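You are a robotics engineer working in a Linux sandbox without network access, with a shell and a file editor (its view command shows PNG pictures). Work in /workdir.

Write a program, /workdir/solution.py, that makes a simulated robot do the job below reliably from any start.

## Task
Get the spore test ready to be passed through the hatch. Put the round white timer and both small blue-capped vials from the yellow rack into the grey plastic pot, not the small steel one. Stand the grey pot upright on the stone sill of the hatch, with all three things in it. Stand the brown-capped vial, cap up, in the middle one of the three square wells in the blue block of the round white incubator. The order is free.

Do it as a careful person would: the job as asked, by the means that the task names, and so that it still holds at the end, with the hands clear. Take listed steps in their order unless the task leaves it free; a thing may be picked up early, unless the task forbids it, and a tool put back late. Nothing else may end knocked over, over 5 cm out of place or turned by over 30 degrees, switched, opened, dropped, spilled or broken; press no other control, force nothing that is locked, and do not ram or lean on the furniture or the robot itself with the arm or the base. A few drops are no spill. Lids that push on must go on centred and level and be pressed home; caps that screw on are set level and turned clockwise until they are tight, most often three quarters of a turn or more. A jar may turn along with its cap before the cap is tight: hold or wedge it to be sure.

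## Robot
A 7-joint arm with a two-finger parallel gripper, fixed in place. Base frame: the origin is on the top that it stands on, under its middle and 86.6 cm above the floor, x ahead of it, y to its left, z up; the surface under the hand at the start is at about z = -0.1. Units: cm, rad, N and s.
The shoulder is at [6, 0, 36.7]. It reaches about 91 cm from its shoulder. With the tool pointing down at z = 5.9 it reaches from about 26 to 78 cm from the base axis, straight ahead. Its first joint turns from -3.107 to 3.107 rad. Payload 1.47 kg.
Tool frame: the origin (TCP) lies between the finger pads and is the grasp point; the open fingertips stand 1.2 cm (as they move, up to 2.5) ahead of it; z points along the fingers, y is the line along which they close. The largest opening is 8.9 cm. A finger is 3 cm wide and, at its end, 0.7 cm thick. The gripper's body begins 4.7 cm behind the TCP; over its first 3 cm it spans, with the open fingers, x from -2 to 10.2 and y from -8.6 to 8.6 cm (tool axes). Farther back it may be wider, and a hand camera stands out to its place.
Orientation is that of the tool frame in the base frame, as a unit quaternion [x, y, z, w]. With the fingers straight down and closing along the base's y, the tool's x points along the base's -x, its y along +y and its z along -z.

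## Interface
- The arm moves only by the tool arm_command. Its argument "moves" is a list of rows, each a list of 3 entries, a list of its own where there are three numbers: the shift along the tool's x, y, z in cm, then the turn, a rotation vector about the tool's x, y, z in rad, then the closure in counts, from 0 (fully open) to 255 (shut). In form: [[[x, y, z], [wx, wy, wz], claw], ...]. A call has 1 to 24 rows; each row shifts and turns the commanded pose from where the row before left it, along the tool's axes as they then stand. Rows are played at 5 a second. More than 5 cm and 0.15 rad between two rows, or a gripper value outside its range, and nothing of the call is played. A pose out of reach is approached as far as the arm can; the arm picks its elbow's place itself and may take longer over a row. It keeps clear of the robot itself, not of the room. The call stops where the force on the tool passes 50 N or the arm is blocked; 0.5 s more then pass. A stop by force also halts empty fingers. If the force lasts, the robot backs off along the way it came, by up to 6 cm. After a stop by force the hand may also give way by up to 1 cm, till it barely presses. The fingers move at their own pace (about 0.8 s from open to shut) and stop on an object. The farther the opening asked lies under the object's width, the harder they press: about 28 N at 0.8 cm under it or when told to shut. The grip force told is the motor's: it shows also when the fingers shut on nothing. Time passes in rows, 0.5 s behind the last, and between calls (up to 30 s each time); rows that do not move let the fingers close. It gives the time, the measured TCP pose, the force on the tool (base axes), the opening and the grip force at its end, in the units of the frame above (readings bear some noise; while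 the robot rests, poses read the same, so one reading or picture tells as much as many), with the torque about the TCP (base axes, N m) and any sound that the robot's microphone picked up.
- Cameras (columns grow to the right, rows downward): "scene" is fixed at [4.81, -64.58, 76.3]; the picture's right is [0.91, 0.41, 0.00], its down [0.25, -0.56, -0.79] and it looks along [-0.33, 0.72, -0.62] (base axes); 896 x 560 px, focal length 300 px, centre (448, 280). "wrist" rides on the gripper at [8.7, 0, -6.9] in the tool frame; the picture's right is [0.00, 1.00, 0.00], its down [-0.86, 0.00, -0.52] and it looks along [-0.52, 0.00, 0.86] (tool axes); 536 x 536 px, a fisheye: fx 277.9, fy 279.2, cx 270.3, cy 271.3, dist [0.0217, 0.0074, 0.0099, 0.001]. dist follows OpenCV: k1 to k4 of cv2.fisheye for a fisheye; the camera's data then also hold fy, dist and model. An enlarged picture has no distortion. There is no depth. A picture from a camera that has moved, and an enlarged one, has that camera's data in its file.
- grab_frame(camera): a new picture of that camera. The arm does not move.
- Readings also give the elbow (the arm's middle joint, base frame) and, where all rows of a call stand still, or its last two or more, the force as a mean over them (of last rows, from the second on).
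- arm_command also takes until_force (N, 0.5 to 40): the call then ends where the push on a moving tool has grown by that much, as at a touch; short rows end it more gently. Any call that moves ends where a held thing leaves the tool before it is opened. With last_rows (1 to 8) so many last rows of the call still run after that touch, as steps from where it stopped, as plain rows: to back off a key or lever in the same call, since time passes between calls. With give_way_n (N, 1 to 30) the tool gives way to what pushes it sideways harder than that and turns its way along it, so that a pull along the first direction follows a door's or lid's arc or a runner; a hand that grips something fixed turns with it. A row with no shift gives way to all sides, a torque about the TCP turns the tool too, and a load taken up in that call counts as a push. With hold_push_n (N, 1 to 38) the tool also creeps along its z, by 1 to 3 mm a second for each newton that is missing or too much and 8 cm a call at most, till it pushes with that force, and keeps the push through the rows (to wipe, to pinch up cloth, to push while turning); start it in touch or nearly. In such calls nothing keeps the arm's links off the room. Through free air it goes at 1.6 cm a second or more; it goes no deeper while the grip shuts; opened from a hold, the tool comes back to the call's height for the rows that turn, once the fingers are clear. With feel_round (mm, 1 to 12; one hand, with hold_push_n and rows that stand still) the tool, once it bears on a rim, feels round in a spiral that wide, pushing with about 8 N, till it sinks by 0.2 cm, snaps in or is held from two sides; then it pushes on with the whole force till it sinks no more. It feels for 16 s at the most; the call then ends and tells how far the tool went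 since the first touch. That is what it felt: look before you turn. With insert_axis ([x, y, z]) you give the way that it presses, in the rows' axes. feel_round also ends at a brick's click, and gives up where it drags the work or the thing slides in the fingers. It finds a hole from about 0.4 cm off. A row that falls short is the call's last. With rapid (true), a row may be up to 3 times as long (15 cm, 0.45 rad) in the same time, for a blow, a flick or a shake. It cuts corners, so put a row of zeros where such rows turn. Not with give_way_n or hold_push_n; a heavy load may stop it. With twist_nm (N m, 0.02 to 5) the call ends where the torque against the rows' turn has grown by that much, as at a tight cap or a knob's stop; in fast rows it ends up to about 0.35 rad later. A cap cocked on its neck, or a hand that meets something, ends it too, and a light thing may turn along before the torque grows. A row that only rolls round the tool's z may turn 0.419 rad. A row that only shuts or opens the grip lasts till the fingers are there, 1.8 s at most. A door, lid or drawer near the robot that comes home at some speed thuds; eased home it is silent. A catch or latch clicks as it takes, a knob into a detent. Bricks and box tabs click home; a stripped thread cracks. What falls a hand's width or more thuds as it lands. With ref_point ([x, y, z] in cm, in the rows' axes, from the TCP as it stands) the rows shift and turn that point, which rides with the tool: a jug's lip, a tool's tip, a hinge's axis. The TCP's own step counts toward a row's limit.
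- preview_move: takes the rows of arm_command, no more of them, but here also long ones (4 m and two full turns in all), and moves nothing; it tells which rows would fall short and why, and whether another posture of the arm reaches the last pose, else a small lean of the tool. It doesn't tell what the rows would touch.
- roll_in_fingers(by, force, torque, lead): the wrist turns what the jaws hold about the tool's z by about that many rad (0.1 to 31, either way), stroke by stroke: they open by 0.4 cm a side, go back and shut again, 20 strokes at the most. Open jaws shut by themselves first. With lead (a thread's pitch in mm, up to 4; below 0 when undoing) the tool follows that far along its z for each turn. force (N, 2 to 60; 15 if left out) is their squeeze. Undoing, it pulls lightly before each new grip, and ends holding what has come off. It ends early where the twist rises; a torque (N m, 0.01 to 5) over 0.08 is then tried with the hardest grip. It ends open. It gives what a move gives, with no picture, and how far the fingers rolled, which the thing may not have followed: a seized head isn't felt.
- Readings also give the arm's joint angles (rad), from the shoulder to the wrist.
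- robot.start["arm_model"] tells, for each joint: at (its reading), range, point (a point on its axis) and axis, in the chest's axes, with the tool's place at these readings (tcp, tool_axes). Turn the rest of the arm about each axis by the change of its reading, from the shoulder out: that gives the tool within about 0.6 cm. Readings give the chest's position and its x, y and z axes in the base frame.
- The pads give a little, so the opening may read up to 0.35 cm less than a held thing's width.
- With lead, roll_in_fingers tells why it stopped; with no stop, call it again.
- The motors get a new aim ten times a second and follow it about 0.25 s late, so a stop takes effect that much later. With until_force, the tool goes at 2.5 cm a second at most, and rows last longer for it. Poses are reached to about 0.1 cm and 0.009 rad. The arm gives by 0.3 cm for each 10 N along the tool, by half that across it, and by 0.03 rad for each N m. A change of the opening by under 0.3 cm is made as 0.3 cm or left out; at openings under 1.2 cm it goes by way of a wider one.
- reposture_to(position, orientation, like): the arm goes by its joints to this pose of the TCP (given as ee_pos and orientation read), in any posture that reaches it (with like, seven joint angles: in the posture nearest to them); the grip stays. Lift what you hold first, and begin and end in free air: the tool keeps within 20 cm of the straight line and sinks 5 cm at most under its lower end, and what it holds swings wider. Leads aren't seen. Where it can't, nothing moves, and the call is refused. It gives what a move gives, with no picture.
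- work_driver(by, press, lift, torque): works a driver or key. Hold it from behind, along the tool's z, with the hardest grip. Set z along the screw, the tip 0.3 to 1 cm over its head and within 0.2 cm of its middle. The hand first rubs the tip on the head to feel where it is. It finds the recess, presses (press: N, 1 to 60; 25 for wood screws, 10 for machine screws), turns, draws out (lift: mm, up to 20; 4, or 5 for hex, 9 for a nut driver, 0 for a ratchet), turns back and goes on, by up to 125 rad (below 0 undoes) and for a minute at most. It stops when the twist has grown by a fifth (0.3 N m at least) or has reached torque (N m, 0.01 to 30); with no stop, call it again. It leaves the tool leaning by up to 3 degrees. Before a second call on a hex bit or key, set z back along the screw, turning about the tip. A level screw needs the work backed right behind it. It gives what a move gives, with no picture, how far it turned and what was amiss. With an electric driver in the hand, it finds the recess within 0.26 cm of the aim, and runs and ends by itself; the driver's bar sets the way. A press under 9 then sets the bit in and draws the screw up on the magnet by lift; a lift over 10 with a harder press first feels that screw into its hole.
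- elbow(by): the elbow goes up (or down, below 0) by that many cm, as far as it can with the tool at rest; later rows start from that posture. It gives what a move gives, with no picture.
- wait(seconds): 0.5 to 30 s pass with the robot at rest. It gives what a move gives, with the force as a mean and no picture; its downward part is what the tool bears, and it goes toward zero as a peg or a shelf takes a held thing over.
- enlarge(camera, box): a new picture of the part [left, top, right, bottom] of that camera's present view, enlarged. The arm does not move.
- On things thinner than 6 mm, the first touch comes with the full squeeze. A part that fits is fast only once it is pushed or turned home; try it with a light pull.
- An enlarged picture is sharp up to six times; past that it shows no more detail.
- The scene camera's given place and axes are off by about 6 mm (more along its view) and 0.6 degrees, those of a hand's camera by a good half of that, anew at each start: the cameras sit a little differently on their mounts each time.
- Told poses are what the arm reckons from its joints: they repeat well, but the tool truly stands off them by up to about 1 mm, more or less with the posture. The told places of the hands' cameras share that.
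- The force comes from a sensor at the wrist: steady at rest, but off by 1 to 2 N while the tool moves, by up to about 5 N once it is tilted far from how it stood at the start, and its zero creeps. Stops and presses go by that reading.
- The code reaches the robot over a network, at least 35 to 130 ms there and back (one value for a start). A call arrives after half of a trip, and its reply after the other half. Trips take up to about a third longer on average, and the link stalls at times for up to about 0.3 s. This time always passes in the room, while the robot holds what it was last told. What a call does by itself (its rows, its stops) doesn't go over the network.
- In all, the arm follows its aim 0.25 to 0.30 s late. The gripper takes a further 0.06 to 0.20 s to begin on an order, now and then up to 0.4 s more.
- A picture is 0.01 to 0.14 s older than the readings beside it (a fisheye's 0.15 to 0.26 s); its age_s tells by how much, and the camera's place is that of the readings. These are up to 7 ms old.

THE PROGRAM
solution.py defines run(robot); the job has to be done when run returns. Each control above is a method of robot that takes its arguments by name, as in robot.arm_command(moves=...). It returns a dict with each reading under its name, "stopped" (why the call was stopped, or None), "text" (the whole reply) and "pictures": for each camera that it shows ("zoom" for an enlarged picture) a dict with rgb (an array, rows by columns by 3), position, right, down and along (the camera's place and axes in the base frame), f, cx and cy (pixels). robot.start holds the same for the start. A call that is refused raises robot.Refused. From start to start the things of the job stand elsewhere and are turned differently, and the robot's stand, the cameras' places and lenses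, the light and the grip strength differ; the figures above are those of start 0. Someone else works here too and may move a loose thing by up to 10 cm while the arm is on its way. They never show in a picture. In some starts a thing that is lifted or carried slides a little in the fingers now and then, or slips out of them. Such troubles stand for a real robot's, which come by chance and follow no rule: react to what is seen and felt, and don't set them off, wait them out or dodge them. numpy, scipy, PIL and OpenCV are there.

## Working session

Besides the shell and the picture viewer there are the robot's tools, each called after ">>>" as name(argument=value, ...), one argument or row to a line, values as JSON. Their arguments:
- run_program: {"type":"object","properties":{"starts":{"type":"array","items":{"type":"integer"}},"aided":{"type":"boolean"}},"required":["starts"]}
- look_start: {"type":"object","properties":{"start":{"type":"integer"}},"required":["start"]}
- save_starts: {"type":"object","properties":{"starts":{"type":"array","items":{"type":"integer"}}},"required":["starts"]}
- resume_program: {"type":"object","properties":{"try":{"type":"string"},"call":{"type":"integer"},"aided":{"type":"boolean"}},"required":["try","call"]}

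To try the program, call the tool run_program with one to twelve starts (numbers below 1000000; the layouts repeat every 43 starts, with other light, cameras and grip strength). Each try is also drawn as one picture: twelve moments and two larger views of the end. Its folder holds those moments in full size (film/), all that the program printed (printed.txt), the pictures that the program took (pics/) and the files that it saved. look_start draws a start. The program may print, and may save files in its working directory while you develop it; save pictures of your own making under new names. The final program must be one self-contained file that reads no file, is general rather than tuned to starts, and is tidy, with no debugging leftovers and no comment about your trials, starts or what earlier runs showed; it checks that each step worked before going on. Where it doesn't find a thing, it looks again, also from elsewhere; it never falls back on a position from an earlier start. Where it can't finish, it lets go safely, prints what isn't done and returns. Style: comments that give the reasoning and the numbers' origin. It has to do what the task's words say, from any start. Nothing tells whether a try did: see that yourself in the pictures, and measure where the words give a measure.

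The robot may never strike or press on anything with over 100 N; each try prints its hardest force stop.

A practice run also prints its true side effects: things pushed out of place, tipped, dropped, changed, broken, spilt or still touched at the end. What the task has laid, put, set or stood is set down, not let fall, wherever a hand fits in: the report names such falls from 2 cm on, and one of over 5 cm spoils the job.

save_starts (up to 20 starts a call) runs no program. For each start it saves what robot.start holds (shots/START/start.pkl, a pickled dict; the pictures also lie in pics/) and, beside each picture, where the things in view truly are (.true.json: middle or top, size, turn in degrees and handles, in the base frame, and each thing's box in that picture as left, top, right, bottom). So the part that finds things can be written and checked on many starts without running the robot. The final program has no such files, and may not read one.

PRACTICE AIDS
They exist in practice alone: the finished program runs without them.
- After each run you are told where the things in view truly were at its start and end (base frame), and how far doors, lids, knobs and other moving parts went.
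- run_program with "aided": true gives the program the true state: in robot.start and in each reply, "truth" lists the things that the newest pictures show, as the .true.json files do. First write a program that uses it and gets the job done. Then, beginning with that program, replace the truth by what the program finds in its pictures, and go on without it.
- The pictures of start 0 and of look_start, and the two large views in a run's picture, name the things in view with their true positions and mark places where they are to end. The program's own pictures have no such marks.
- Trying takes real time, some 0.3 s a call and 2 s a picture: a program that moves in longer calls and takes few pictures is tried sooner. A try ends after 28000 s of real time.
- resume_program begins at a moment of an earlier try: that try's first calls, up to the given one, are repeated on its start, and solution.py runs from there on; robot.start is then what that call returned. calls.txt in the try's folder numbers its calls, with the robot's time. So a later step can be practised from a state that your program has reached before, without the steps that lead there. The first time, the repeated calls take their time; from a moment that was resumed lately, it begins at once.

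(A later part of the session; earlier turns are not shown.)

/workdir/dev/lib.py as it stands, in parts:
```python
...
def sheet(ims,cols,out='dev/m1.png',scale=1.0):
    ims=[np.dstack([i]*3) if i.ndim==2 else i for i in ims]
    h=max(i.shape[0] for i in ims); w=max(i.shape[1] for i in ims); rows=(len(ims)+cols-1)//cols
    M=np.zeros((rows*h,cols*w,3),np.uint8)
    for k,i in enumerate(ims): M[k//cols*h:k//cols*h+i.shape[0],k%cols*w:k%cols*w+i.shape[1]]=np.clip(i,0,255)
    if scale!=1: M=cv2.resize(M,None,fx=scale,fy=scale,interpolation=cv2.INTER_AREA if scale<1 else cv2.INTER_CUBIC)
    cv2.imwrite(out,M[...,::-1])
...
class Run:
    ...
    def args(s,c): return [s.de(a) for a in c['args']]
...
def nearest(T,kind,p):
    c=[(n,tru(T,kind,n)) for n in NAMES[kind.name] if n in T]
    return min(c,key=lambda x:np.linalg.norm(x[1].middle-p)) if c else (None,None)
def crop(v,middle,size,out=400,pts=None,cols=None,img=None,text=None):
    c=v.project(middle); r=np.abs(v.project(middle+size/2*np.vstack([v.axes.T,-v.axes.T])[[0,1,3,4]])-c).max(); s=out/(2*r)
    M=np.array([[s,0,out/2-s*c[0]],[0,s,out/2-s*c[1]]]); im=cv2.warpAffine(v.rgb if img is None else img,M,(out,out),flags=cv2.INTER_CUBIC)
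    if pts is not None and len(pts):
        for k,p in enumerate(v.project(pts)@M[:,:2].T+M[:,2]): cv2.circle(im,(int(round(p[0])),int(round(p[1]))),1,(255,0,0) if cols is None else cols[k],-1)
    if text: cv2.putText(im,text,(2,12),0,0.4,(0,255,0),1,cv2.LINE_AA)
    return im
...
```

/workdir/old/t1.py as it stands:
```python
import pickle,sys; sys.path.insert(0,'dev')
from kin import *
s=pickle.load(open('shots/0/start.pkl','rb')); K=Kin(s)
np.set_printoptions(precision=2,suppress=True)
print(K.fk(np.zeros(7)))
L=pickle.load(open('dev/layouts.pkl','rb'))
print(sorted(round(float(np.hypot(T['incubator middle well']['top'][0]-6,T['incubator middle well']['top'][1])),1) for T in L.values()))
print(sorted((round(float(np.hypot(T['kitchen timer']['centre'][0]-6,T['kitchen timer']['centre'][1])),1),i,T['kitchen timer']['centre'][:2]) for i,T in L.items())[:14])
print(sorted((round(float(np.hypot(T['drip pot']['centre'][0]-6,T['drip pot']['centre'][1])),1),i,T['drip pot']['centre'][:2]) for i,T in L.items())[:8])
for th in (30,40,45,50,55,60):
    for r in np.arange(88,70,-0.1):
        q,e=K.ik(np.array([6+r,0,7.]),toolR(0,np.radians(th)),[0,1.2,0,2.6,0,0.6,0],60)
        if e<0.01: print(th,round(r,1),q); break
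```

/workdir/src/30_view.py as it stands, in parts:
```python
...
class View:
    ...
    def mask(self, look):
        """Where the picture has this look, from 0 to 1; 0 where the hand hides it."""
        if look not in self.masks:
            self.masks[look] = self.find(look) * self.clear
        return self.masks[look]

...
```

```bash
cd /workdir && cat src/38_fit.py src/40_find.py src/45_round.py
```

```text
# ---------------------------------------------------------------------------- fitting outlines

STRIP = 20                                              # samples to either side of an outline
SCATTER = np.random.default_rng(0).normal(size=(1500, 6))


def shown(view, points, hiders):
    """Which of the points are in the picture, and hidden neither by the hand nor by an obstacle."""
    sights = points + unit(view.place - points) * np.geomspace(0.2, 12, 16)[:, None, None]
    clear = view.sample(points[None], view.clear)[0][0] > 0.9
    return np.all([clear] + [distance(sights).min(0) > -0.03 for distance in hiders], 0)


def edge_strips(thing, view, reach, hiders):
    """Looks for edges across the thing's outline, up to `reach` to either side.  Gives the
    outline's points, the step from sample to sample at each, and the edges' strengths (0 to 1)."""
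    points, runs, spacing = thing.outline(view.place)
    visible = shown(view, points, hiders)
    if visible.sum() < 5:
        return np.zeros((0, 3)), np.zeros((0, 3)), np.zeros((0, 2 * STRIP + 1))
    points, runs = points[visible], runs[visible]
    pixel = np.linalg.norm(view.place - thing.middle) / view.focal[0]
    step = max(reach, 6 * pixel) / STRIP
    steps = step * unit(np.cross(runs, view.place - points))
    # Averaging along the outline evens out the stone's speckle.
    strips = [view.sample(points[:, None] + share * spacing * runs[:, None]
                          + np.arange(-STRIP, STRIP + 1)[:, None] * steps[:, None], view.smooth)[0]
              for share in np.linspace(-0.7, 0.7, 7)]
    strips, width = np.mean(strips, 0), max(1.3, 0.6 * pixel / step)
    edges = np.linalg.norm(gaussian_filter1d(strips, width, axis=1, order=1, mode="nearest"), axis=-1)
    edges *= 2.5 * width / (strips.mean((1, 2))[:, None] + 25)          # now a step's contrast
    return points, steps, edges / (edges.max(1, keepdims=True) + 0.08)


def fit(thing, views, doubt, hiders=(), rounds=4):
    """Moves the thing onto the edges in the views.  `doubt` tells how far it may be off: three
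    shifts and three turns.  Gives it with the mean strength of the edges on its outline."""
    doubt, gone = np.array(doubt, float), np.zeros(6)
    lever = np.linalg.norm(thing.outline(views[0].place)[0] - thing.middle, axis=1).mean()
    widest = max(doubt[:3].max(), lever * doubt[3:].max())
    for scale in 0.45 ** np.arange(rounds + 1):
        own = [thing.distance] if isinstance(thing, Vial) else []        # the cap hides the tube
        points, steps, edges = (np.concatenate(part) for part in zip(
            *[edge_strips(thing, view, 1.3 * scale * widest, [*hiders, *own]) for view in views]))
        if len(points) < 12:
            return thing, 0
        if scale < 1.1 * 0.45 ** rounds:
            return thing, edges[:, STRIP].mean()
        # For small moves, each point of the outline slides along its strip in proportion.
        slides = np.hstack([steps, np.cross(points - thing.middle, steps)]) / (steps ** 2).sum(1, keepdims=True)
        move = np.zeros(6)
        for spread in (0.55, 0.25, 0.1):
            tries = np.vstack([move, move + spread * scale * doubt * SCATTER])
            hits = np.clip(np.rint(tries @ slides.T + STRIP), 0, 2 * STRIP).astype(int)
            strain = (((gone + tries) / np.maximum(doubt, 1e-9)) ** 2).sum(1)
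            move = tries[(edges[np.arange(len(edges)), hits].mean(1) - 0.015 * strain).argmax()]
        thing, gone = thing.moved(move[:3], move[3:]), gone + move


def skin_score(thing, views, hiders):
    """The share of the thing's visible skin that looks as it should."""
    if not thing.skin:
        return 0
    points = thing.skin_points()
    hits = np.concatenate([view.sample(points[None], view.mask(thing.skin[0]))[0][0][shown(view, points, hiders)]
                           for view in views])
    return hits.sum() / max(len(hits), 1)


def recognise(guesses, views, doubt, hiders):
    """The best fit from these guesses that has the thing's outline and its skin, or None."""
    best, best_merit = None, 0
    for guess in guesses if views else ():
        thing, score = fit(guess, views, doubt, hiders)
        skin = skin_score(thing, views, hiders)
        DEBUG.append((score, skin))
        if score >= thing.least[0] and skin >= thing.least[1] and score + 0.25 * skin > best_merit + 0.02:
            best, best_merit = thing, score + 0.25 * skin
    return best


def find_near(thing, views, hiders, rise=0.15):
    """The thing within about 2 cm of where it was.  An outline that covers only part of it can
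    score nearly as well as the right one, so the guesses are spread all round."""
    spread = 0.8 if isinstance(thing, Vial) else 1.4
    guesses = [thing.moved(shift, 0 * UP) for shift in [0 * UP, *(spread * heading(np.arange(6) * np.pi / 3))]]
    rough = recognise(guesses, views, (spread / 2, spread / 2, rise, 0, 0, 0.1), hiders)
    return rough and (recognise([rough], views, (0.2, 0.2, rise, 0, 0, 0.03), hiders) or rough)
DEBUG=[]


# ---------------------------------------------------------------------------- finding by colour

def blobs(mask, least):
    """The pixels (column, row) of each patch of at least so many."""
    count, labels, stats, _ = cv2.connectedComponentsWithStats(np.uint8(mask))
    for k in 1 + np.flatnonzero(stats[1:, cv2.CC_STAT_AREA] >= least):
        left, top, width, height = stats[k, :4]
        yield np.argwhere(labels[top:top + height, left:left + width] == k)[:, ::-1] + [left, top]


def rectangle(points):
    """The middle, the short side and the long side of the least rectangle round level points."""
    corners = cv2.boxPoints(cv2.minAreaRect(points[:, :2].astype(np.float32)))
    return corners.mean(0), *sorted(np.diff(corners[:3], axis=0), key=np.linalg.norm)


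def find_rack(views, counter):
    """The yellow patch that, laid onto the counter, comes closest to the rack's size."""
    best, least = None, np.inf
    for view in views:
        for pixels in blobs(cv2.morphologyEx(view.mask("yellow"), cv2.MORPH_CLOSE, np.ones((3, 3))), 150):
            middle, short, long = rectangle(view.onto(pixels, counter + RACK_FLOOR))
            centre = np.r_[middle, counter + RACK_TOP]
            misfit = abs(np.linalg.norm(long) - RACK_LENGTH) + 2 * abs(np.linalg.norm(short) - RACK_WIDTH)
            if misfit < min(least, 22) and 20 < np.linalg.norm(centre) < 90:
                best, least = Rack(centre, azimuth(long)), misfit
    return best


def find_block(views, hatch, hiders):
    """Blue that all views put in one place at the block's height gives the first guess."""
    step = 0.2
    grid = hatch.outward(level_grid((-HATCH_WIDTH, -COUNTER_DEPTH), (END_WALL, 0), step, BLOCK_TOP))
    blue, seen = np.sum([view.sample(grid, view.mask("blue"), view.clear) for view in views], 0)
    guesses = []
    for cells in blobs(cv2.morphologyEx(np.uint8(blue > 0.6 * seen + 0.1), cv2.MORPH_CLOSE, np.ones((7, 7))),
                       0.4 * BLOCK_LENGTH * BLOCK_WIDTH / step ** 2):
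        centre, _, long = rectangle(grid[cells[:, 1], cells[:, 0]])
        guesses.append(Block(np.r_[centre, hatch.corner[2] + WELL_FLOOR], azimuth(long)))
    return recognise(guesses, views, (1, 1, 0.3, 0, 0, 0.2), hiders)


def find_spots(views, look, hatch, hiders):
    """Patches of this colour and about a cap's size, placed in space: (votes, point), the surest
    first.  Each patch goes to that point on its ray where most views show such a patch."""
    heights = hatch.corner[2] + np.arange(CAP_RADIUS, SILL_HEIGHT + POT_HEIGHT + 1, 0.15)
    patches = [list(blobs(view.mask(look), 6)) for view in views]
    sizes = [np.zeros(view.clear.shape, np.float32) for view in views]
    for size, found in zip(sizes, patches):
        for pixels in found:
            size[pixels[:, 1], pixels[:, 0]] = len(pixels)
    images = [(blur(view.mask(look), 1), cv2.dilate(size, np.ones((5, 5)))) for view, size in zip(views, sizes)]

    def area(view, points, pixels):                     # a cap covers 1.1 to 2.2 square cm
        return pixels * (np.linalg.norm(points - view.place, axis=1) / view.focal[0]) ** 2

    found = []
    for view, pixels in ((view, pixels) for view, some in zip(views, patches) for pixels in some):
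        points = view.onto(pixels.mean(0), heights[:, None])
        size, (x, y, _) = area(view, points, len(pixels)), hatch.inward(points).T
        keep = ((0.12 < size) & (size < 6) & (-HATCH_WIDTH < x) & (x < END_WALL)
                & (-COUNTER_DEPTH < y) & (y < SILL_DEPTH) & shown(view, points, hiders))
        if keep.any():
            points, size, votes = points[keep], size[keep], 0
            for other, pair in zip(views, images):
                (hit,), (count,) = other.sample(points[None], *pair)
                votes = votes + hit * (area(other, points, count) < 6) - 0.4 * (1 - hit) * shown(other, points, hiders)
            # Seen from one place only, it is taken to lie as low as it can.
            best = np.flatnonzero(votes > votes.max() - 0.15)
            pick = best[0] if votes.max() < 1.3 else best[len(best) // 2]
            found.append((votes[pick] * min(size[pick], 1) ** 0.5, points[pick]))
    spots = []
    for votes, point in sorted(found, key=lambda spot: -spot[0]):
        if votes > 0.2 and all(np.linalg.norm(point - other) > 1.15 for _, other in spots):
            spots.append((votes, point))
    return spots


def fit_vial(kind, views, near, hatch, hiders):
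    """The vial whose cap is within 3 cm of `near`, from close views.  It may stand; if it lies
    or leans, its purple end tells which way."""
    caps = [cap for _, cap in find_spots(views, kind.skin[0], hatch, hiders) if np.linalg.norm(cap - near) < 3]
    ends = [end for _, end in find_spots(views, "purple", hatch, hiders)]
    guesses = [kind.under(cap - down * unit(axis), axis) for cap in caps[:2] for down in (0.1, 0.7)
               for axis in [UP] + [cap - end for end in ends
                                   if 2.5 < np.linalg.norm(cap - end) < 5.2 and end[2] < cap[2] + 2.5][:2]]
    vial = recognise(sorted(guesses, key=lambda guess: -guess.axis[2]), views, (0.4, 0.4, 0.5, 0.12, 0.12, 0.12), hiders)
    if vial and vial.axis[2] > np.cos(0.1):             # it can't rest at so small a slant
        return recognise([kind.under(vial.cap, UP)], views, (0.15, 0.15, 0.15, 0, 0, 0), hiders)
    return vial


# ---------------------------------------------------------------------------- finding by shape

def ring_votes(views, grid, step, radius):
    """For each point of a level grid, how well the views show a circle of `radius` round it with
    something smooth inside.  The speckle's edges point all ways, so their votes cancel."""
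    span = np.arange(-int(radius / step) - 3, int(radius / step) + 4) * step
    spot = span + 1j * span[:, None] + 1e-9
    ring, disc = np.exp(-((np.abs(spot) - radius) / step) ** 2), 1.0 * (np.abs(spot) < radius - 0.9)
    ring, disc, double = ring / ring.sum(), disc / disc.sum(), (spot / np.abs(spot)) ** 2
    field, smooth, seen = 0, 0, 0
    for view in views:
        shade, clear, plain = view.sample(grid, view.shade, view.clear, view.mask("plain"))
        clear = cv2.erode(clear, np.ones((5, 5)))
        down, right = np.gradient(blur(shade, 1))
        field = field + clear * (right + 1j * down) ** 2 / (right ** 2 + down ** 2 + 0.03 ** 2)
        smooth, seen = smooth + clear * plain, seen + clear
    votes = cv2.filter2D(field.real, -1, ring * double.real) + cv2.filter2D(field.imag, -1, ring * double.imag)
    return (votes / (cv2.filter2D(seen, -1, ring) + 0.7)
            + 0.2 * cv2.filter2D(smooth, -1, disc) / (cv2.filter2D(seen, -1, disc) + 0.3))


def find_standing(kind, views, hatch, hiders):
    """A round thing that stands on the counter or the sill, by its widest circle near the top."""
    step, (height, radius) = 0.25, kind.profile[min(2, len(kind.profile) - 1)]
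    found = []
    for level, near, far in ((0, -COUNTER_DEPTH, 0), (SILL_HEIGHT, -SPLASHBACK, SILL_DEPTH)):
        grid = hatch.outward(level_grid((-HATCH_WIDTH, near - radius), (END_WALL, far + radius), step, level + height))
        votes = ring_votes(views, grid, step, radius)
        peaks = (votes == cv2.dilate(votes, np.ones((13, 13)))) & (votes > 0.2)
        for vote, top in zip(votes[peaks], grid[peaks]):
            thing = kind(top - height * UP)
            core = thing.rings([(height / 2, 0.6 * radius)])
            if near < hatch.inward(top)[1] < far and all(distance(core).min() > 0 for distance in hiders):
                found.append((vote, thing))
    guesses = [thing for _, thing in sorted(found, key=lambda guess: -guess[0])[:4]]
    return recognise(guesses, views, (0.7, 0.7, 0.4, 0, 0, 0), hiders)
```

```bash
cd /workdir && cat src/50_job.py
```

```text
# ---------------------------------------------------------------------------- what is where

# Where the first pictures are taken from: distance from the shoulder toward the rack, height, and
# the hand's facing and tilt.  The rack stands on the open counter, so there is room above it even
# before the walls are known, and the turns between the pictures calibrate the camera.
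OVERVIEW = ((36, 25, 0.0, 0.1), (36, 26, -2.2, 0.7), (56, 18, -0.3, 0.7),
            (56, 26, 1.7, 1.1), (32, 26, 1.3, 1.0), (40, 26, 2.7, 0.7))
WANTED = {Block: 1, Pot: 1, Timer: 1, BrownVial: 1, BlueVial: 2}


class Scene:
    """What the robot has seen of the room, and the looks by which it learns more."""

    def __init__(self, robot):
        self.robot, self.hand = robot, Hand(robot)
        self.eyes = Eyes(robot, self.hand)
        self.bearing = self.hatch = self.rack = None
        self.corridor = []                              # stands in for the room until that is found
        self.things = []
        self.held = self.grip = None
        self.riders = []                                # what lies in the held thing

    def all(self, kind):
        return [thing for thing in self.things if isinstance(thing, kind)]

    def one(self, kind):
        return next(iter(self.all(kind)), None)

    def missing(self):
        return [kind for kind, count in WANTED.items() if len(self.all(kind)) < count]

    def contents(self, thing):
        return [other for other in self.things
                if isinstance(thing, Pot) and other is not thing and thing.holds(other.middle)]

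    def in_hand(self):
        place, axes = self.hand.measured()
        return self.held.placed(place + axes @ self.grip.foot, axes @ self.grip.axis)

    def obstacles(self, *without):
        gone = [*without, self.held, *self.riders]
        return (STAND + (self.hatch.obstacles() if self.hatch else self.corridor)
                + [thing.distance for thing in [self.rack] + self.things if thing and thing not in gone])

    # ------------------------------------------------------------------------ taking pictures

    def go(self, place, axes):
        """Tells whether the hand could go there."""
        way = self.hand.best_way(place[None, None], axes[None], np.zeros(1), self.obstacles(), WIDE_OPEN)
        return bool(way) and self.hand.travel(way, self.obstacles())

    def hover(self, reach, height, facing, tilt):
        return self.go(self.hand.arm.shoulder * [1, 1, 0] + reach * heading(self.bearing) + height * UP,
                       tool_axes(self.bearing + facing, tilt))

    def overview(self, twist=0.0):
        views = []
        for reach, height, facing, tilt in OVERVIEW:
            if self.hover(reach, height, facing + twist, tilt):
                self.hand.grip(WIDE_OPEN)
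                views.append(self.eyes.snap())
        return views

    def look_at(self, point, size=None, slant=0.55, distance=22, count=2):
        """Pictures of `point` from `count` sides, about `slant` off the vertical; enlarged to
        `size` cm if that is given."""
        hand, views = self.hand, []
        # The point is to show either well clear of the fingers or just ahead of them.
        facings, slants, aims = np.array(list(itertools.product(
            np.arange(16) * np.pi / 8, (-0.45, -0.25, 0, 0.25, 0.45, 0.65), (0.13, 0.42)))).T
        axes = np.array([tool_axes(*pose) for pose in zip(facings, slants + aims)])
        sights = np.array([-tool @ tilted(aim) for tool, aim in zip(axes, aims)])
        places = point - distance * sights - axes @ CAMERA
        cost = np.abs(np.abs(slants) - slant) + 0.3 * aims
        for _ in range(count + 2):
            way = len(views) < count and hand.best_way(places[:, None], axes, cost, self.obstacles(), hand.opening)
            if not way:
                break
            if hand.travel(way, self.obstacles()):
                views.append(self.eyes.look(point, size))
            apart = np.arccos(np.clip(sights @ sights[way.index], -1, 1))
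            cost = cost + np.maximum(3 * (1.6 * slant - apart), apart - 1.6 * slant)     # best a good quarter round
        return views

    # ------------------------------------------------------------------------ finding

    def get_bearings(self):
        """The rack lies along the counter.  Until the room is found, the arm keeps above all
        things, and strays no farther from that line than it already is or the overview needs."""
        hand = self.hand
        rack = find_rack([View(picture) for picture in self.robot.start["pictures"].values()], 0)
        for _ in range(3):
            if not rack:                                # a quarter turn on the spot shows more
                hand.slide(hand.place, turn(np.pi / 2 * UP) @ hand.axes, until_force=10)
                rack = find_rack([self.eyes.snap()], 0)
        if not rack:
            raise Trouble("the yellow rack doesn't show")
        self.bearing = azimuth(rack.middle - hand.arm.shoulder)
        centres, radii, wanted = hand.arm.balls(hand.posture[None], hand_balls(hand.opening))
        self.corridor = [lambda p: p[..., 2] - 10]
        for side in heading(rack.yaw + np.array([0.5, -0.5]) * np.pi):
            limit = max((centres @ side + radii + wanted).max(), rack.middle @ side + 31)
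            self.corridor.append(lambda p, side=side, limit=limit: limit - p @ side)

    def find_room(self, views):
        found = calibrate(views)
        if found:
            self.eyes.fix, counter = found
            self.hatch = find_hatch(views, counter, self.bearing)
        return self.hatch

    def note(self, thing):
        """Takes a newly found thing in place of the one of its kind that was known."""
        if thing:
            self.things = [other for other in self.things if type(other) is not type(thing)] + [thing]

    def find_things(self, views):
        packed = Counter(type(thing) for thing in self.contents(self.one(Pot)))
        self.rack, self.things = find_rack(views, self.hatch.corner[2]) or self.rack, []
        self.note(find_block(views, self.hatch, self.obstacles()))
        for kind in Pot, Timer, SteelPot:
            self.note(find_standing(kind, views, self.hatch, self.obstacles()))
        # The wells and the pot only show what is in them from close above.
        for thing in self.all((Block, Pot)):
            close = self.look_at(thing.middle, thing.close_up, slant=0.3, distance=19)
            self.note(find_near(thing, close, self.obstacles(thing), 0.3))
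            views = views + close
        self.note(find_standing(Timer, views, self.hatch, self.obstacles(self.one(Timer))))
        for kind in BrownVial, BlueVial:
            self.find_vials(kind, views, packed[kind])

    def find_vials(self, kind, views, packed):
        """Blue caps in the pot need no closer look, and of the `packed` ones some may lie hidden
        on its floor.  Still, a cap that plainly shows outside the pot goes before them."""
        pot = kind is BlueVial and self.one(Pot)
        spots = find_spots(views, kind.skin[0], self.hatch, self.obstacles())
        inside, outside = [], []
        if pot:
            inside = [kind(np.r_[cap[:2], pot.at(POT_FLOOR)[2]]) for _, cap in spots if pot.holds(cap)]
            inside += [kind(pot.at(POT_FLOOR + CAP_RADIUS), heading(k)) for k in range(len(inside), packed)]
            spots = [(votes, cap) for votes, cap in spots if not pot.holds(cap)]
        for votes, cap in spots[:WANTED[kind] + 2]:
            if (len(outside) + len(inside) * (votes < 2) < WANTED[kind]
                    and all(np.linalg.norm(cap - vial.cap) > 1.1 for vial in outside)):
                outside += filter(None, [self.inspect(kind, cap)])
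                self.things += [vial for vial in outside if vial not in self.things]
        self.things += inside[:WANTED[kind] - len(outside)]

    def inspect(self, kind, cap):
        """A vial is small and may lean or lie, so it gets a close look from two sides."""
        return fit_vial(kind, self.look_at(cap - 1.5 * UP, size=12), cap, self.hatch, self.obstacles())

    def survey(self):
        """Finds everything afresh.  What doesn't show is looked for along the counter and the sill."""
        if self.bearing is None:
            self.get_bearings()
        views = self.overview()
        if not (self.hatch or self.find_room(views) or self.find_room(views + self.overview(0.5))):
            raise Trouble("the counter and the hatch don't show")
        self.find_things(views)
        if self.missing():
            for y, x in itertools.product((-48, -20, 6), range(-70, 50, 22)):
                views += self.look_at(self.hatch.outward([x, y, 4]), slant=0.25, distance=28, count=1)
            self.find_things(views)

    def confirm(self, thing, within=0.9):
        """Makes sure from where the hand is that `thing` still stands in its place, and mends
        that place by what little it is off."""
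        view = self.eyes.look(thing.middle, thing.close_up, [self.in_hand().rings()] if self.held else [])
        seen = find_near(thing, [view], self.obstacles(thing))
        if seen is None or np.linalg.norm(seen.middle - thing.middle) > within:
            raise Trouble(f"the {thing.name} isn't where it was")
        shift = (seen.middle - thing.middle) * [1, 1, 0]
        for part in [thing] + self.contents(thing):
            part.foot = part.foot + shift
        return shift


# ---------------------------------------------------------------------------- the job

Goal = namedtuple("Goal", "foot cost")
PATIENCE = 6                                            # tries for each thing


class Job(Scene):
    def __init__(self, robot):
        super().__init__(robot)
        self.failures = Counter()
        self.shunned = []                               # grasps that failed: (place, closing line)
        self.taken_with = None                          # the tool's axes as it took the held thing

    # ------------------------------------------------------------------------ choosing a grip

    def way_to_take(self, thing, grip):
        places, axes = thing.tool_poses(grip)
        cost = 0.5 * np.abs(axes[:, 2, 1] - (0 if thing.lies else grip.axis[1]))
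        for place, line in self.shunned:
            cost += 0.4 * (np.linalg.norm(places - place, axis=1) < 4) * (np.abs(axes[:, :, 1] @ line) > 0.85)
        return self.hand.best_way(np.stack([places + axes @ grip.way, places], 1), axes, cost,
                                  self.obstacles(thing), grip.opening)

    def way_to_put(self, thing, grip, goals, drop):
        """Straight down by `drop` onto one of the goals, and away again with open fingers."""
        if not goals:
            return None
        poses = [thing.placed(goal.foot).tool_poses(grip) for goal in goals]
        places, axes = (np.concatenate(part) for part in zip(*poses))
        cost = np.repeat([goal.cost for goal in goals], len(places) // len(goals))
        return self.hand.best_way(np.stack([places + drop * UP, places, places + axes @ grip.way], 1), axes,
                                  cost, self.obstacles(thing, *self.contents(thing)), grip.release)

    def choose_grip(self, thing, goals, drop):
        """The grip that leaves most room both where the thing is and where it is to go."""
        best, best_merit = None, -np.inf
        for grip in thing.grips():
            if 2 - grip.cost < best_merit + 0.25:       # it couldn't be much better
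                continue
            take = self.way_to_take(thing, grip)
            put = take and self.way_to_put(thing, grip, goals, drop)
            if put and take.merit + put.merit - grip.cost > best_merit:
                best, best_merit = (grip, take), take.merit + put.merit - grip.cost
        if best is None:
            raise Trouble(f"no grip on the {thing.name} has room")
        return best

    # ------------------------------------------------------------------------ taking and putting

    def holding(self):
        return bool(self.held) and self.held.width[0] < self.hand.opening < self.held.width[1]

    def hold(self, thing, grip):
        """Notes how `thing` sits in the fingers, or with None that they are empty."""
        self.held, self.grip, self.riders, self.taken_with = thing, grip, self.contents(thing), self.hand.axes
        self.hand.load, self.hand.level = NO_LOAD, None
        if thing:
            points = thing.placed(grip.foot, grip.axis).rings(count=12)
            self.hand.load = np.column_stack([points, np.zeros(len(points)), np.full(len(points), 1.8)])
            self.hand.level = grip.axis if isinstance(thing, Pot) and not thing.lies else None

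    def let_go(self, opening):
        hand, way = self.hand, self.grip.way
        hand.grip(opening)
        self.hold(None, None)
        hand.slide(hand.place + hand.axes @ way, speed=4)

    def approach(self, way):
        if not self.hand.travel(way, self.obstacles()):
            raise Trouble("there is no free way for the arm")

    def take(self, thing, grip, way):
        hand = self.hand
        hand.grip(grip.opening)
        self.approach(way)
        above, place = way.stops + self.confirm(thing)
        hand.slide(above)
        blocked = hand.slide(place, speed=2.5, until_force=5)
        if not blocked:
            self.confirm(thing)
            hand.grip(grip.closed)
        self.hold(thing, grip)
        if blocked or not self.holding():
            self.shunned.append((place, way.axes[:, 1]))
            self.let_go(grip.opening)
            raise Trouble(f"the fingers {'met something beside' if blocked else 'missed'} the {thing.name}")
        # A vial leaves its hole along its own axis; what stands under the edge of the robot's
        # plate comes out from under it.
        up = UP if thing.lies else thing.axis
        if tightness(thing.rings() + 3 * up, 0, 1, STAND) < 0.7:
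            up = unit(up + 1.2 * heading(azimuth(thing.foot)))
        stopped = hand.slide(place + 0.6 * UP, speed=3) or hand.slide(hand.place + 6 * up, speed=5)
        if stopped or not self.holding():
            raise Trouble(f"lifting the {thing.name} failed ({stopped or 'it slipped'})")

    def put(self, goals, drop, onto=None):
        """Sets the held thing down on one of the goals, which belong to the thing `onto`."""
        hand, thing = self.hand, self.held
        way = self.way_to_put(thing, self.grip, goals, drop)
        if not way:
            raise Trouble(f"there is no room to put the {thing.name}")
        self.approach(way)
        above, place, _ = way.stops + (self.confirm(onto) if onto else 0)
        hand.slide(above)
        # A stop comes 0.3 s late, so the hand creeps wherever it may touch.
        snug = isinstance(onto, Block)
        touched = (hand.slide(place + 1.0 * UP, speed=0.6 if snug else 1.5, until_force=4)
                   or hand.slide(place - 1.2 * UP, speed=0.6, until_force=4))
        if not self.holding():
            raise Trouble(f"the {thing.name} slipped out of the fingers")
        # It touches early by as much as it has slid in the fingers; on a rim, by 3 cm or more.
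        if not touched or hand.place[2] > place[2] + 2:
            hand.slide(above, speed=4)
            raise Trouble(f"the {thing.name} didn't come to rest where it should")

        foot, spin = place + way.axes @ self.grip.foot, hand.axes @ self.taken_with.T
        for rider in self.riders:
            rider.foot, rider.axis = foot + spin @ (rider.foot - thing.foot), spin @ rider.axis
        thing.foot, thing.axis = foot, UP
        self.let_go(self.grip.release)

    def carry(self, thing, goals, drop, onto=None):
        self.take(thing, *self.choose_grip(thing, goals, drop))
        self.put(goals, drop, onto)
        self.confirm(thing, within=2.5)

    def free_spots(self, thing):
        """Bare places on the counter, well in from its edges and near where the thing is."""
        spots = self.hatch.outward(level_grid((-24, 12 - COUNTER_DEPTH), (30, -10), 2, 0).reshape(-1, 3))
        others = self.obstacles(thing, *self.contents(thing))
        rings = Thing(0 * UP).rings([(1.5, share * (thing.profile[:, 1].max() + 3)) for share in (0.3, 0.65, 1)])
        spots = spots[tightness(spots[:, None] + rings, 0, 1, others) > 0.9]
        away = np.linalg.norm((spots - thing.foot)[:, :2], axis=1)
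        return [Goal(spots[k], 0.01 * away[k]) for k in np.argsort(away)[:60:5]]

    def set_aside(self, thing):
        self.carry(thing, self.free_spots(thing), 3.0)

    def free_hand(self):
        """What the hand still holds goes back where it stood, or else to a bare place; it comes
        down from above all things, as one of them may have been moved."""
        hand, thing = self.hand, self.held
        for goals in [Goal(thing.foot, 0)] * (not thing.lies), self.free_spots(thing):
            if self.holding():
                with contextlib.suppress(Trouble):
                    self.put(goals, 8.0)
        if self.holding():                              # as a last resort, right where it is
            hand.slide(hand.place - 40 * UP, speed=1.5, until_force=4)
        if self.held:
            self.let_go(self.grip.release)

    # ------------------------------------------------------------------------ the steps

    def incubate(self, vial):
        block = self.one(Block)
        self.carry(vial, [Goal(block.foot, 0)], BLOCK_TOP - WELL_FLOOR + 2, block)

    def pack(self, thing):
        # The timer goes to one side of the pot's floor.  That leaves a sickle for the vials, the
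        # first of which keeps off its widest place, so that the second finds room as well.
        pot, timer = self.one(Pot), self.one(Timer)
        inside = self.contents(pot)
        radii = (1.2,) if thing is timer else (3.5, 3.75)
        goals = []
        for radius, angle in itertools.product(radii, np.arange(36) * np.pi / 18):
            foot = pot.at(POT_FLOOR) + radius * heading(angle)
            gap = min([other.distance(thing.placed(foot).rings()).min() for other in inside], default=1)
            cost = max(0.7 - gap, 0)
            if inside == [timer]:
                cost += 2 * abs(abs(wrap(angle - azimuth(pot.foot - timer.foot))) - 0.35)
            goals.append(Goal(foot, cost))
        if inside:
            goals = sorted(goals, key=lambda goal: goal.cost)[:30]
        self.carry(thing, goals, POT_HEIGHT + 2, pot)

    def shelve(self, pot):
        # Near the jamb the sill is in easy reach; the pot goes well in from its edge.
        goals = [Goal(self.hatch.outward([x, 12, SILL_HEIGHT]), 0.01 * abs(x + 20)) for x in (-14, -20, -26, -32)]
        self.carry(pot, goals, 2.0)

    def open_steps(self):
        """What is left to do, in order, as (thing, step, what the step achieves)."""
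        steps = [(vial, self.incubate, "standing in the middle well")
                 for vial in self.all(BrownVial) for block in self.all(Block) if not block.holds(vial)]
        for pot in self.all(Pot):
            loose = [thing for thing in self.all(Timer) + self.all(BlueVial) if thing not in self.contents(pot)]
            if loose and self.hatch.inward(pot.foot)[2] > 1:    # under the sash the hand has no room
                steps.append((pot, self.set_aside, "filled"))
            steps += [(thing, self.pack, "in the grey pot") for thing in loose]
            if loose or not self.hatch.bears(pot):
                steps.append((pot, self.shelve, "standing on the sill"))
        return steps

    def work(self):
        """Looks, does what is left, and looks again, until a look finds nothing left to do."""
        while self.failures[None] < PATIENCE:
            thing = None
            try:
                self.survey()
                steps = [step for step in self.open_steps() if self.failures[step[0].name] < PATIENCE]
                if not steps:
                    break
                for thing, step, _ in steps:
                    self.failures[thing.name] += 1 / WANTED[type(thing)]
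                    if thing.lies:                      # what has fallen over is first stood up
                        self.set_aside(thing)
                    step(thing)
            except Trouble as trouble:
                print(f"Looking again: {trouble}.")
                self.failures[None] += thing is None
                if self.held:
                    self.free_hand()
        with contextlib.suppress(Trouble):
            if self.hatch:
                self.hover(*OVERVIEW[0])
        for kind in self.missing():
            print(f"Not done: the {kind.name} wasn't found.")
        for thing, _, state in self.open_steps():
            print(f"Not done: the {thing.name} isn't {state}.")


def run(robot):
    Job(robot).work()
```

```bash
cd /workdir && ls dev data runs | head -100 && cat dev/build.sh dev/log.py dev/lib.py dev/ed.py dev/keep.sh dev/par.sh
```

```text
data:
014_start20
014_start23
015_start24
015_start25
015_start27
015_start28
015_start29
015_start31
015_start32
015_start33
015_start34
015_start35
015_start36
015_start5
016_start37
016_start38
016_start39
016_start40
016_start41
016_start44
016_start45
016_start46
016_start47
016_start48
016_start49
016_start50

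dev:
build.sh
cam.py
ed.py
fake.py
guard.py
keep.sh
kin.py
layouts.pkl
lib.py
log.py
m1.png
m2.png
mont.py
par.sh
src_old
t1.py
t2.py
t2s.py
t3.py
t3s.py
t4.py
tab.py
tab2.py
v1.py
v2.py
v3.py
x0.pkl

runs:
002_start1
005_start0
006_start0
007_start0
008_start19
008_start21
008_start6
009_start0
010_start0
010_start1
010_start2
010_start3
010_start4
010_start5
011_start0
011_start1
012_start14
012_start19
012_start2
012_start21
012_start3
012_start31
012_start4
012_start5
012_start6
012_start7
012_start8
012_start9
013_start10
013_start11
013_start12
013_start13
013_start15
013_start16
013_start17
013_start18
013_start22
013_start26
013_start30
013_start42
014_start20
014_start23
#!/bin/bash
cd /workdir
case $1 in
 guard) cat src/*.py dev/log.py dev/guard.py $2 > solution.py;;
 log) cat src/*.py dev/log.py $2 > solution.py;;
 *) cat src/*.py > solution.py;;
esac
python -c "import ast;ast.parse(open('solution.py').read())"; wc -l solution.py

# ---- development harness: logs pictures, finder calls and truth
import pickle, time, sys, copy
np.set_printoptions(precision=2,suppress=True,linewidth=200)
BLUE=['blue-capped control spore vial','blue-capped processed spore vial']; BROWN='brown-capped processed spore vial'
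NAMES={'grey pot':['drip pot'],'timer':['kitchen timer'],'steel pot':['gallipot'],'blue-capped vial':BLUE,'brown-capped vial':[BROWN],'incubator':['incubator middle well']}
T={}; SUM=[]; PICS=[]; CALLS=[]; JOB=[None]; GUARD=[False]; DEPTH=[0]
def stack(k=2):
    f=sys._getframe(k); out=[]
    while f and len(out)<9: out.append(f.f_code.co_name); f=f.f_back
    return out
class Log:
    def __init__(s,robot):
        s._r=robot; s.start=robot.start; s.Refused=robot.Refused; s.n=0; s.clock=0
        T.update({t['name']:t for t in robot.start.get('truth') or []})
    def __getattr__(s,n):
        def f(**k):
            r=getattr(s._r,n)(**k); s.n+=1; s.clock=r.get('clock',s.clock); J=JOB[0]
            if J and J.held: s.busy=[J.held]+J.riders
            for t in r.get('truth') or []:
                o=T.get(t['name'])
                if o and 'centre' in t and t['name']!='dial':
                    d=np.linalg.norm(np.subtract(t['centre'],o['centre']))
                    if d>0.7 and not ('blue' in t['name'] and np.hypot(*np.subtract(t['centre'],T['drip pot']['centre'])[:2])<6) and not any(t['name'] in NAMES[x.name] for x in s.busy): print('   ! %s moved %.1f t=%s call %d'%(t['name'],d,s.clock,s.n),t['centre'],t['tilt'])
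                T[t['name']]=dict(t,n=s.n)
            if J and not J.held and r.get('pictures'): s.busy=[]
            snd=[l for l in r['text'].split('\n') if 'sound' in l]
            if (r.get('stopped') and 'as was asked' not in r['stopped']) or snd: print('   [%s] call %d t=%s'%(n,s.n,s.clock),(r['stopped'] or '')[:50],r.get('ft_force'),snd)
            return r
        return f
    busy=[]
def ser(o):
    if isinstance(o,View): return ('view',getattr(o,'index',None),o.place.copy(),o.axes.copy())
    if isinstance(o,type): return ('type',o.__name__)
    if isinstance(o,(Thing,Block,Rack,Hatch)): return ('obj',type(o).__name__,copy.deepcopy(vars(o)))
    if isinstance(o,list): return ('list',[ser(x) for x in o])
    if hasattr(o,'__self__'): return ('dist',ser(o.__self__))
    if callable(o): return ('closure',{k:copy.deepcopy(c.cell_contents) for k,c in zip(o.__code__.co_freevars,o.__closure__)})
    return ('raw',copy.deepcopy(o))
def tru(kind,n):
    t=T[n]
    if kind is Block: return Block(np.array(t['top'],float),np.radians(t['yaw']))
    c=np.array(t['centre'],float)
    if t['tilt']>30 and issubclass(kind,Vial):
        a=heading(np.radians(t['yaw'])); return kind(c-2.8*a,a)
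    c[2]=t['foot_top_z'][0]; return kind(c)
def nearest(kind,p):
    c=[(n,tru(kind,n)) for n in NAMES[kind.name] if n in T]
    return min(c,key=lambda x:np.linalg.norm(x[1].middle-p)) if c else (None,None)
def guard(name,a,r,who):
    if not T or name in ('find_rack',): return r
    if name=='find_spots':
        kind=BlueVial if a[1]=='blue' else BrownVial; add=[]
        for n in NAMES[kind.name]:
            if n in T and not any(np.linalg.norm(p-T[n]['centre'])<3.5 for _,p in r[:WANTED[kind]+3]): print('  MISS spot',n[:16],len(CALLS)-1); add.append((9,tru(kind,n).cap))
        return add+r if GUARD[0] else r
    kind,near,reach,tol={'find_block':lambda:(Block,0*UP,999,0.8),'find_standing':lambda:(a[0],0*UP,999,0.8),'fit_vial':lambda:(a[0],a[2],4.5,0.35),'find_near':lambda:(type(a[0]),a[0].middle,2.0,0.35)}[name]()
    n,t=nearest(kind,near)
    if t is None: return r
    if np.linalg.norm(t.middle-near)>reach: t=None
    if (t is None)!=(r is None) or (t and np.linalg.norm(t.middle-r.middle)>tol):
        print('  MISS',name[:8],who,n[:14],len(CALLS)-1,'none' if r is None else 'ghost' if t is None else r.middle-t.middle)
        if GUARD[0]: return t
    return r
def spy(name):
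    f0=globals()[name]
    def f(*a):
        DEPTH[0]+=1
        try: r=f0(*a)
        finally: DEPTH[0]-=1
        if DEPTH[0]: return r
        st=stack(); CALLS.append(dict(name=name,args=[ser(x) for x in a],result=ser(r),truth=dict(T),stack=st,n=JOB[0].robot.n))
        return guard(name,a,r,st[1] if st[0]=='confirm' else '')
    globals()[name]=f
for _n in ('find_rack','find_block','find_standing','find_spots','fit_vial','find_near'): spy(_n)
def wrap_job():
    take0,view0,go0=Job.take,Eyes.view,Job.let_go
    def take(s,thing,grip,way):
        take0(s,thing,grip,way); SUM.append('%s %.2f'%(thing.name[:5],s.hand.opening))
    def let_go(s,o):
        SUM.append('dz%.2f;'%(s.in_hand().foot[2]-s.held.foot[2])); go0(s,o)
    def view(s,picture,screens):
        v=view0(s,picture,screens); v.index=len(PICS); J=JOB[0]
        PICS.append(dict(n=J.robot.n,stack=stack(),opening=J.hand.opening,pose=J.hand.measured(),screens=list(screens),held=J.held and (J.held.name,J.grip.foot,J.grip.axis),truth=dict(T),clock=J.robot.clock))
        return v
    Job.take,Eyes.view,Job.let_go=take,view,let_go
wrap_job()
def run(robot):
    t=time.process_time(); L=Log(robot); J=JOB[0]=Job(L)
    try: J.work()
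    finally:
        pickle.dump(dict(pics=PICS,calls=CALLS,fix=J.eyes.fix,hatch=ser(J.hatch)),open('log.pkl','wb')); print(*SUM,'end t',L.clock,'calls',L.n,'pics',len(PICS),'cpu %.0f'%(time.process_time()-t))
import sys,os,glob,json,pickle,time,copy
os.chdir('/workdir')
for _f in sorted(glob.glob('src/*.py')): exec(compile(open(_f).read(),_f,'exec'))
np.set_printoptions(precision=2,suppress=True,linewidth=180)
LAY=pickle.load(open('dev/layouts.pkl','rb'))
BLUE=['blue-capped control spore vial','blue-capped processed spore vial']; BROWN='brown-capped processed spore vial'
NAMES={'grey pot':['drip pot'],'timer':['kitchen timer'],'steel pot':['gallipot'],'blue-capped vial':BLUE,'brown-capped vial':[BROWN],'incubator':['incubator middle well']}
SHORT={BLUE[0]:'ctl',BLUE[1]:'blu',BROWN:'brn','drip pot':'pot','kitchen timer':'tim','gallipot':'stl','incubator middle well':'blk'}
def start(i): return pickle.load(open(f'shots/{i}/start.pkl','rb'))
def picture(png):
    P=json.load(open(png[:-4]+'.json')); P['rgb']=np.ascontiguousarray(cv2.imread(png)[...,::-1]); return P
def sheet(ims,cols,out='dev/m1.png',scale=1.0):
    ims=[np.dstack([i]*3) if i.ndim==2 else i for i in ims]
    h=max(i.shape[0] for i in ims); w=max(i.shape[1] for i in ims); rows=(len(ims)+cols-1)//cols
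    M=np.zeros((rows*h,cols*w,3),np.uint8)
    for k,i in enumerate(ims): M[k//cols*h:k//cols*h+i.shape[0],k%cols*w:k%cols*w+i.shape[1]]=np.clip(i,0,255)
    if scale!=1: M=cv2.resize(M,None,fx=scale,fy=scale,interpolation=cv2.INTER_AREA if scale<1 else cv2.INTER_CUBIC)
    cv2.imwrite(out,M[...,::-1])
RUNS=sorted(glob.glob('data/*'))
class Run:
    def __init__(s,d):
        if not os.path.isdir(d): d=glob.glob('data/*'+d)[-1]
        s.dir=d; s.name=os.path.basename(d).replace('start',''); L=pickle.load(open(d+'/log.pkl','rb')); s.pics,s.calls,s.fix=L['pics'],L['calls'],L['fix']
        s.files=sorted(f for f in glob.glob(d+'/*.png') if not os.path.basename(f).startswith('000')); s.cache={}; s.hatch=s.de(L['hatch'])
        s.files.sort(key=lambda f:int(os.path.basename(f).split('_')[0]))
    def view(s,k):
        if k not in s.cache:
            p=s.pics[k]; place,axes=p['pose']
            v=s.cache[k]=View(picture(s.files[k]),s.fix,[place+x@axes.T for x in hand_screens(p['opening'])]+p['screens']); v.index=k
        return s.cache[k]
    def de(s,o):
        t=o[0]
        if t=='view':
            v=s.view(o[1]); v.place,v.axes=o[2],o[3]; return v
        if t=='type': return globals()[o[1]]
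        if t=='obj':
            x=object.__new__(globals()[o[1]]); vars(x).update(copy.deepcopy(o[2])); return x
        if t=='list': return [s.de(x) for x in o[1]]
        if t=='dist': return s.de(o[1]).distance
        if t=='closure':
            c=o[1]
            if 'top' in c: return post(c['top'],c['radius'])
            return lambda p: corner_distance(np.abs((p-c['origin'])@c['axes']-c['middle'])-c['half'])
        return o[1]
    def args(s,c): return [s.de(a) for a in c['args']]
def tru(T,kind,n):
    t=T[n]
    if kind is Block: return Block(np.array(t['top'],float),np.radians(t['yaw']))
    c=np.array(t['centre'],float)
    if issubclass(kind,Vial):
        a=heading(np.radians(t['yaw'])) if t['tilt']>70 else UP; return kind(c-2.8*a,a)
    c[2]=t['foot_top_z'][0]; return kind(c)
def nearest(T,kind,p):
    c=[(n,tru(T,kind,n)) for n in NAMES[kind.name] if n in T]
    return min(c,key=lambda x:np.linalg.norm(x[1].middle-p)) if c else (None,None)
def crop(v,middle,size,out=400,pts=None,cols=None,img=None,text=None):
    c=v.project(middle); r=np.abs(v.project(middle+size/2*np.vstack([v.axes.T,-v.axes.T])[[0,1,3,4]])-c).max(); s=out/(2*r)
    M=np.array([[s,0,out/2-s*c[0]],[0,s,out/2-s*c[1]]]); im=cv2.warpAffine(v.rgb if img is None else img,M,(out,out),flags=cv2.INTER_CUBIC)
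    if pts is not None and len(pts):
        for k,p in enumerate(v.project(pts)@M[:,:2].T+M[:,2]): cv2.circle(im,(int(round(p[0])),int(round(p[1]))),1,(255,0,0) if cols is None else cols[k],-1)
    if text: cv2.putText(im,text,(2,12),0,0.4,(0,255,0),1,cv2.LINE_AA)
    return im
def share(): return RUNS[int(sys.argv[1])::int(sys.argv[2])] if len(sys.argv)>2 else RUNS
def sub(f,a,b,n=1):
    p='/workdir/src/'+f; s=open(p).read(); assert s.count(a)==n,(f,s.count(a),a[:60]); open(p,'w').write(s.replace(a,b))
def between(f,a,b,new):
    p='/workdir/src/'+f; s=open(p).read(); i=s.index(a); j=s.index(b,i+1) if b else len(s); open(p,'w').write(s[:i]+new+s[j:])
#!/bin/bash
# keeps the program's pictures of all logged runs under data/
cd /workdir; mkdir -p data
for r in runs/*/; do n=$(basename $r); if [ -d $r/pics ] && [ -f $r/log.pkl ] && [ ! -d data/$n ]; then mkdir data/$n; cp $r/pics/* $r/log.pkl data/$n/; fi; done
#!/bin/bash
OMP_NUM_THREADS=1 python $1 0 2 $2 > /tmp/a.txt 2>&1 &
OMP_NUM_THREADS=1 python $1 1 2 $2 > /tmp/b.txt 2>&1; wait; cat /tmp/a.txt /tmp/b.txt
```

```bash
cd /workdir && cat dev/t1.py dev/t2.py dev/t2s.py dev/v1.py dev/v3.py; df -h . | tail -1; du -sh data runs
```

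```text
exec(open('/workdir/dev/lib.py').read())
for d in share():
    R=Run(d); s=R.name; t0=time.process_time()
    for i,c in enumerate(R.calls):
        if c['name']!='fit_vial' or not c['truth']: continue
        a=R.args(c); DEBUG.clear(); F=fit_vial(*a); n,t=nearest(c['truth'],a[0],a[2]-2*UP); tl=c['truth'][n]['tilt']
        if np.linalg.norm(t.middle-c['truth']['drip pot']['centre'])<6: continue
        e=F and F.middle-t.middle
        s+=' |%d '%i+SHORT[n]+(' NONE' if F is None else ' %.2f %+.2f'%(np.hypot(*e[:2]),e[2])+(' t%.0f/%d'%(np.degrees(np.arccos(F.axis[2])),tl) if tl or F.axis[2]<1 else ''))+' q%.0f,%.0f'%tuple(100*np.array(max(DEBUG,default=(0,0))))
    print(s,'%.0fs'%(time.process_time()-t0),flush=True)
exec(open('/workdir/dev/lib.py').read())
out=[]
for d in share():
    R=Run(d); prev=None
    for i,c in enumerate(R.calls):
        if c['name'] not in('recognise','find_near') or not c['truth']: prev=None; continue
        a=R.args(c); who=c['stack'][1] if c['stack'][0]=='confirm' else 'close'
        if c['name']=='recognise': a=[a[0][0],a[1],a[3]]+[0.3]*(who=='close')
        g=a[0]; DEBUG.clear(); t0=time.process_time(); F=find_near(*a); n,t=nearest(c['truth'],type(g),g.middle); dbg=DEBUG[-1] if F else max(DEBUG,default=(0,0))
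        if who=='take' and prev=='take': who='take2'
        prev=who; G=F or g
        out.append((SHORT[n],who,R.name,i,F is not None,np.linalg.norm(t.middle-g.middle),np.hypot(*(G.middle-t.middle)[:2]),np.linalg.norm(G.middle-g.middle),*dbg[:2],time.process_time()-t0))
pickle.dump(out,open('/tmp/o%s.pkl'%sys.argv[1],'wb'))
import pickle,numpy as np
O=pickle.load(open('/tmp/o0.pkl','rb'))+pickle.load(open('/tmp/o1.pkl','rb'))
for key in sorted({o[:2] for o in O}):
    rows=[o for o in O if o[:2]==key and o[5]<1.5]; A=np.array([o[4:] for o in rows],float)
    print(key,len(A),'ok',int(A[:,0].sum()),'err med %.2f max %.2f'%(np.median(A[:,2]),A[:,2].max()),'shift %.2f %.2f'%(np.median(A[:,3]),A[:,3].max()),'score min %.2f med %.2f'%(A[:,4].min(),np.median(A[:,4])),'skin min %.2f med %.2f'%(A[:,5].min(),np.median(A[:,5])),'t%.1f'%A[:,6].mean(),'worst',rows[A[:,4].argmin()][2:4])
for o in O:
    if o[5]>=1.5: print('moved',o[:5],np.round(o[5:],2))
exec(open('/workdir/dev/lib.py').read())
ims=[]
for x in sys.argv[1:]:
    rn,i=x.split(':'); R=Run(rn.replace('_','_start')); c=R.calls[int(i)]; a=R.args(c); DEBUG.clear(); F=fit_vial(*a)
    print(x,np.round(DEBUG,2).tolist(),[(round(float(v),1),(p-a[2]).round(1).tolist()) for v,p in find_spots(a[1],a[0].skin[0],a[3],a[4])])
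    t=nearest(c['truth'],a[0],a[2])[1] if c['truth'] else F or a[0].under(a[2],UP); print(t.cap-a[2])
    for v in a[1]:
        img=v.rgb.copy()
        for look,col in ((a[0].skin[0],(0,255,0)),('purple',(0,255,255))): img[cv2.morphologyEx(np.uint8(v.mask(look)>0.5),cv2.MORPH_GRADIENT,np.ones((2,2)))>0]=col
        ims.append(crop(v,t.middle,9,310,F and F.outline(v.place)[0],img=img,text=x))
sheet(ims,4)
exec(open('/workdir/dev/lib.py').read())
ims=[]
for x in sys.argv[1:]:
    rn,i=x.split(':'); R=Run(rn.replace('_','_start')); c=R.calls[int(i)]; a=R.args(c); DEBUG.clear(); F=globals()[c['name']](*a)
    print(x,c['name'],' '.join('%.2f/%.2f'%d for d in DEBUG))
    if c['name']=='find_near': g,views,hid=a[:3]
    elif c['name']=='fit_vial': g,views,hid=a[0].under(a[2],UP),a[1],a[4]
    else: g,views,hid=F or a[0](0*UP),a[1],a[3]
    t=nearest(c['truth'],type(g),g.middle)[1] if c['truth'] else F or g
    views=sorted(views,key=lambda v:np.linalg.norm(v.place-t.middle)-100*shown(v,t.middle[None],[])[0])
    for v in views[:2]:
        for G in (F or g,t):
            G,sc=fit(G,views,(0.03,0.03,0.03,0,0,0) if G is not t else (0.15,0.15,0.15,0,0,0),hid); pts,_,e=edge_strips(G,v,0.03,hid+[G.distance]*isinstance(G,Vial)); cols=[(int(255*(1-x)),int(255*x),0) for x in e[:,STRIP]]
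            img=np.uint8(v.rgb*(0.5+0.5*v.clear[...,None]))
            ims.append(crop(v,t.cap if isinstance(t,Vial) else t.middle,5 if isinstance(t,Vial) else 16,310,pts,cols,img=img,text=x+' %.2f'%sc))
sheet(ims,4)
/dev/vda        252G  3.6G   78G   5% /
576M	data
817M	runs
```

```bash
cd /workdir && OMP_NUM_THREADS=1 python - <<'E'
exec(open('/workdir/dev/lib.py').read())
ims=[]
for rn in ('016_start40','016_start44','015_start31'):
    R=Run(rn)
    for i,c in enumerate(R.calls):
        if c['name']=='find_near' and c['args'][0][1]=='BlueVial':
            a=R.args(c); t=nearest(c['truth'],BlueVial,a[0].middle)[1]; v=a[1][0]
            img=v.rgb.copy(); img[cv2.morphologyEx(np.uint8(v.mask('blue')>0.5),cv2.MORPH_GRADIENT,np.ones((2,2)))>0]=(0,255,0)
            ims.append(crop(v,t.cap,6,220,img=img,text=rn[-2:]+':%d %s'%(i,c['stack'][1])))
sheet(ims,6)
E
```

```text
(no output)
```

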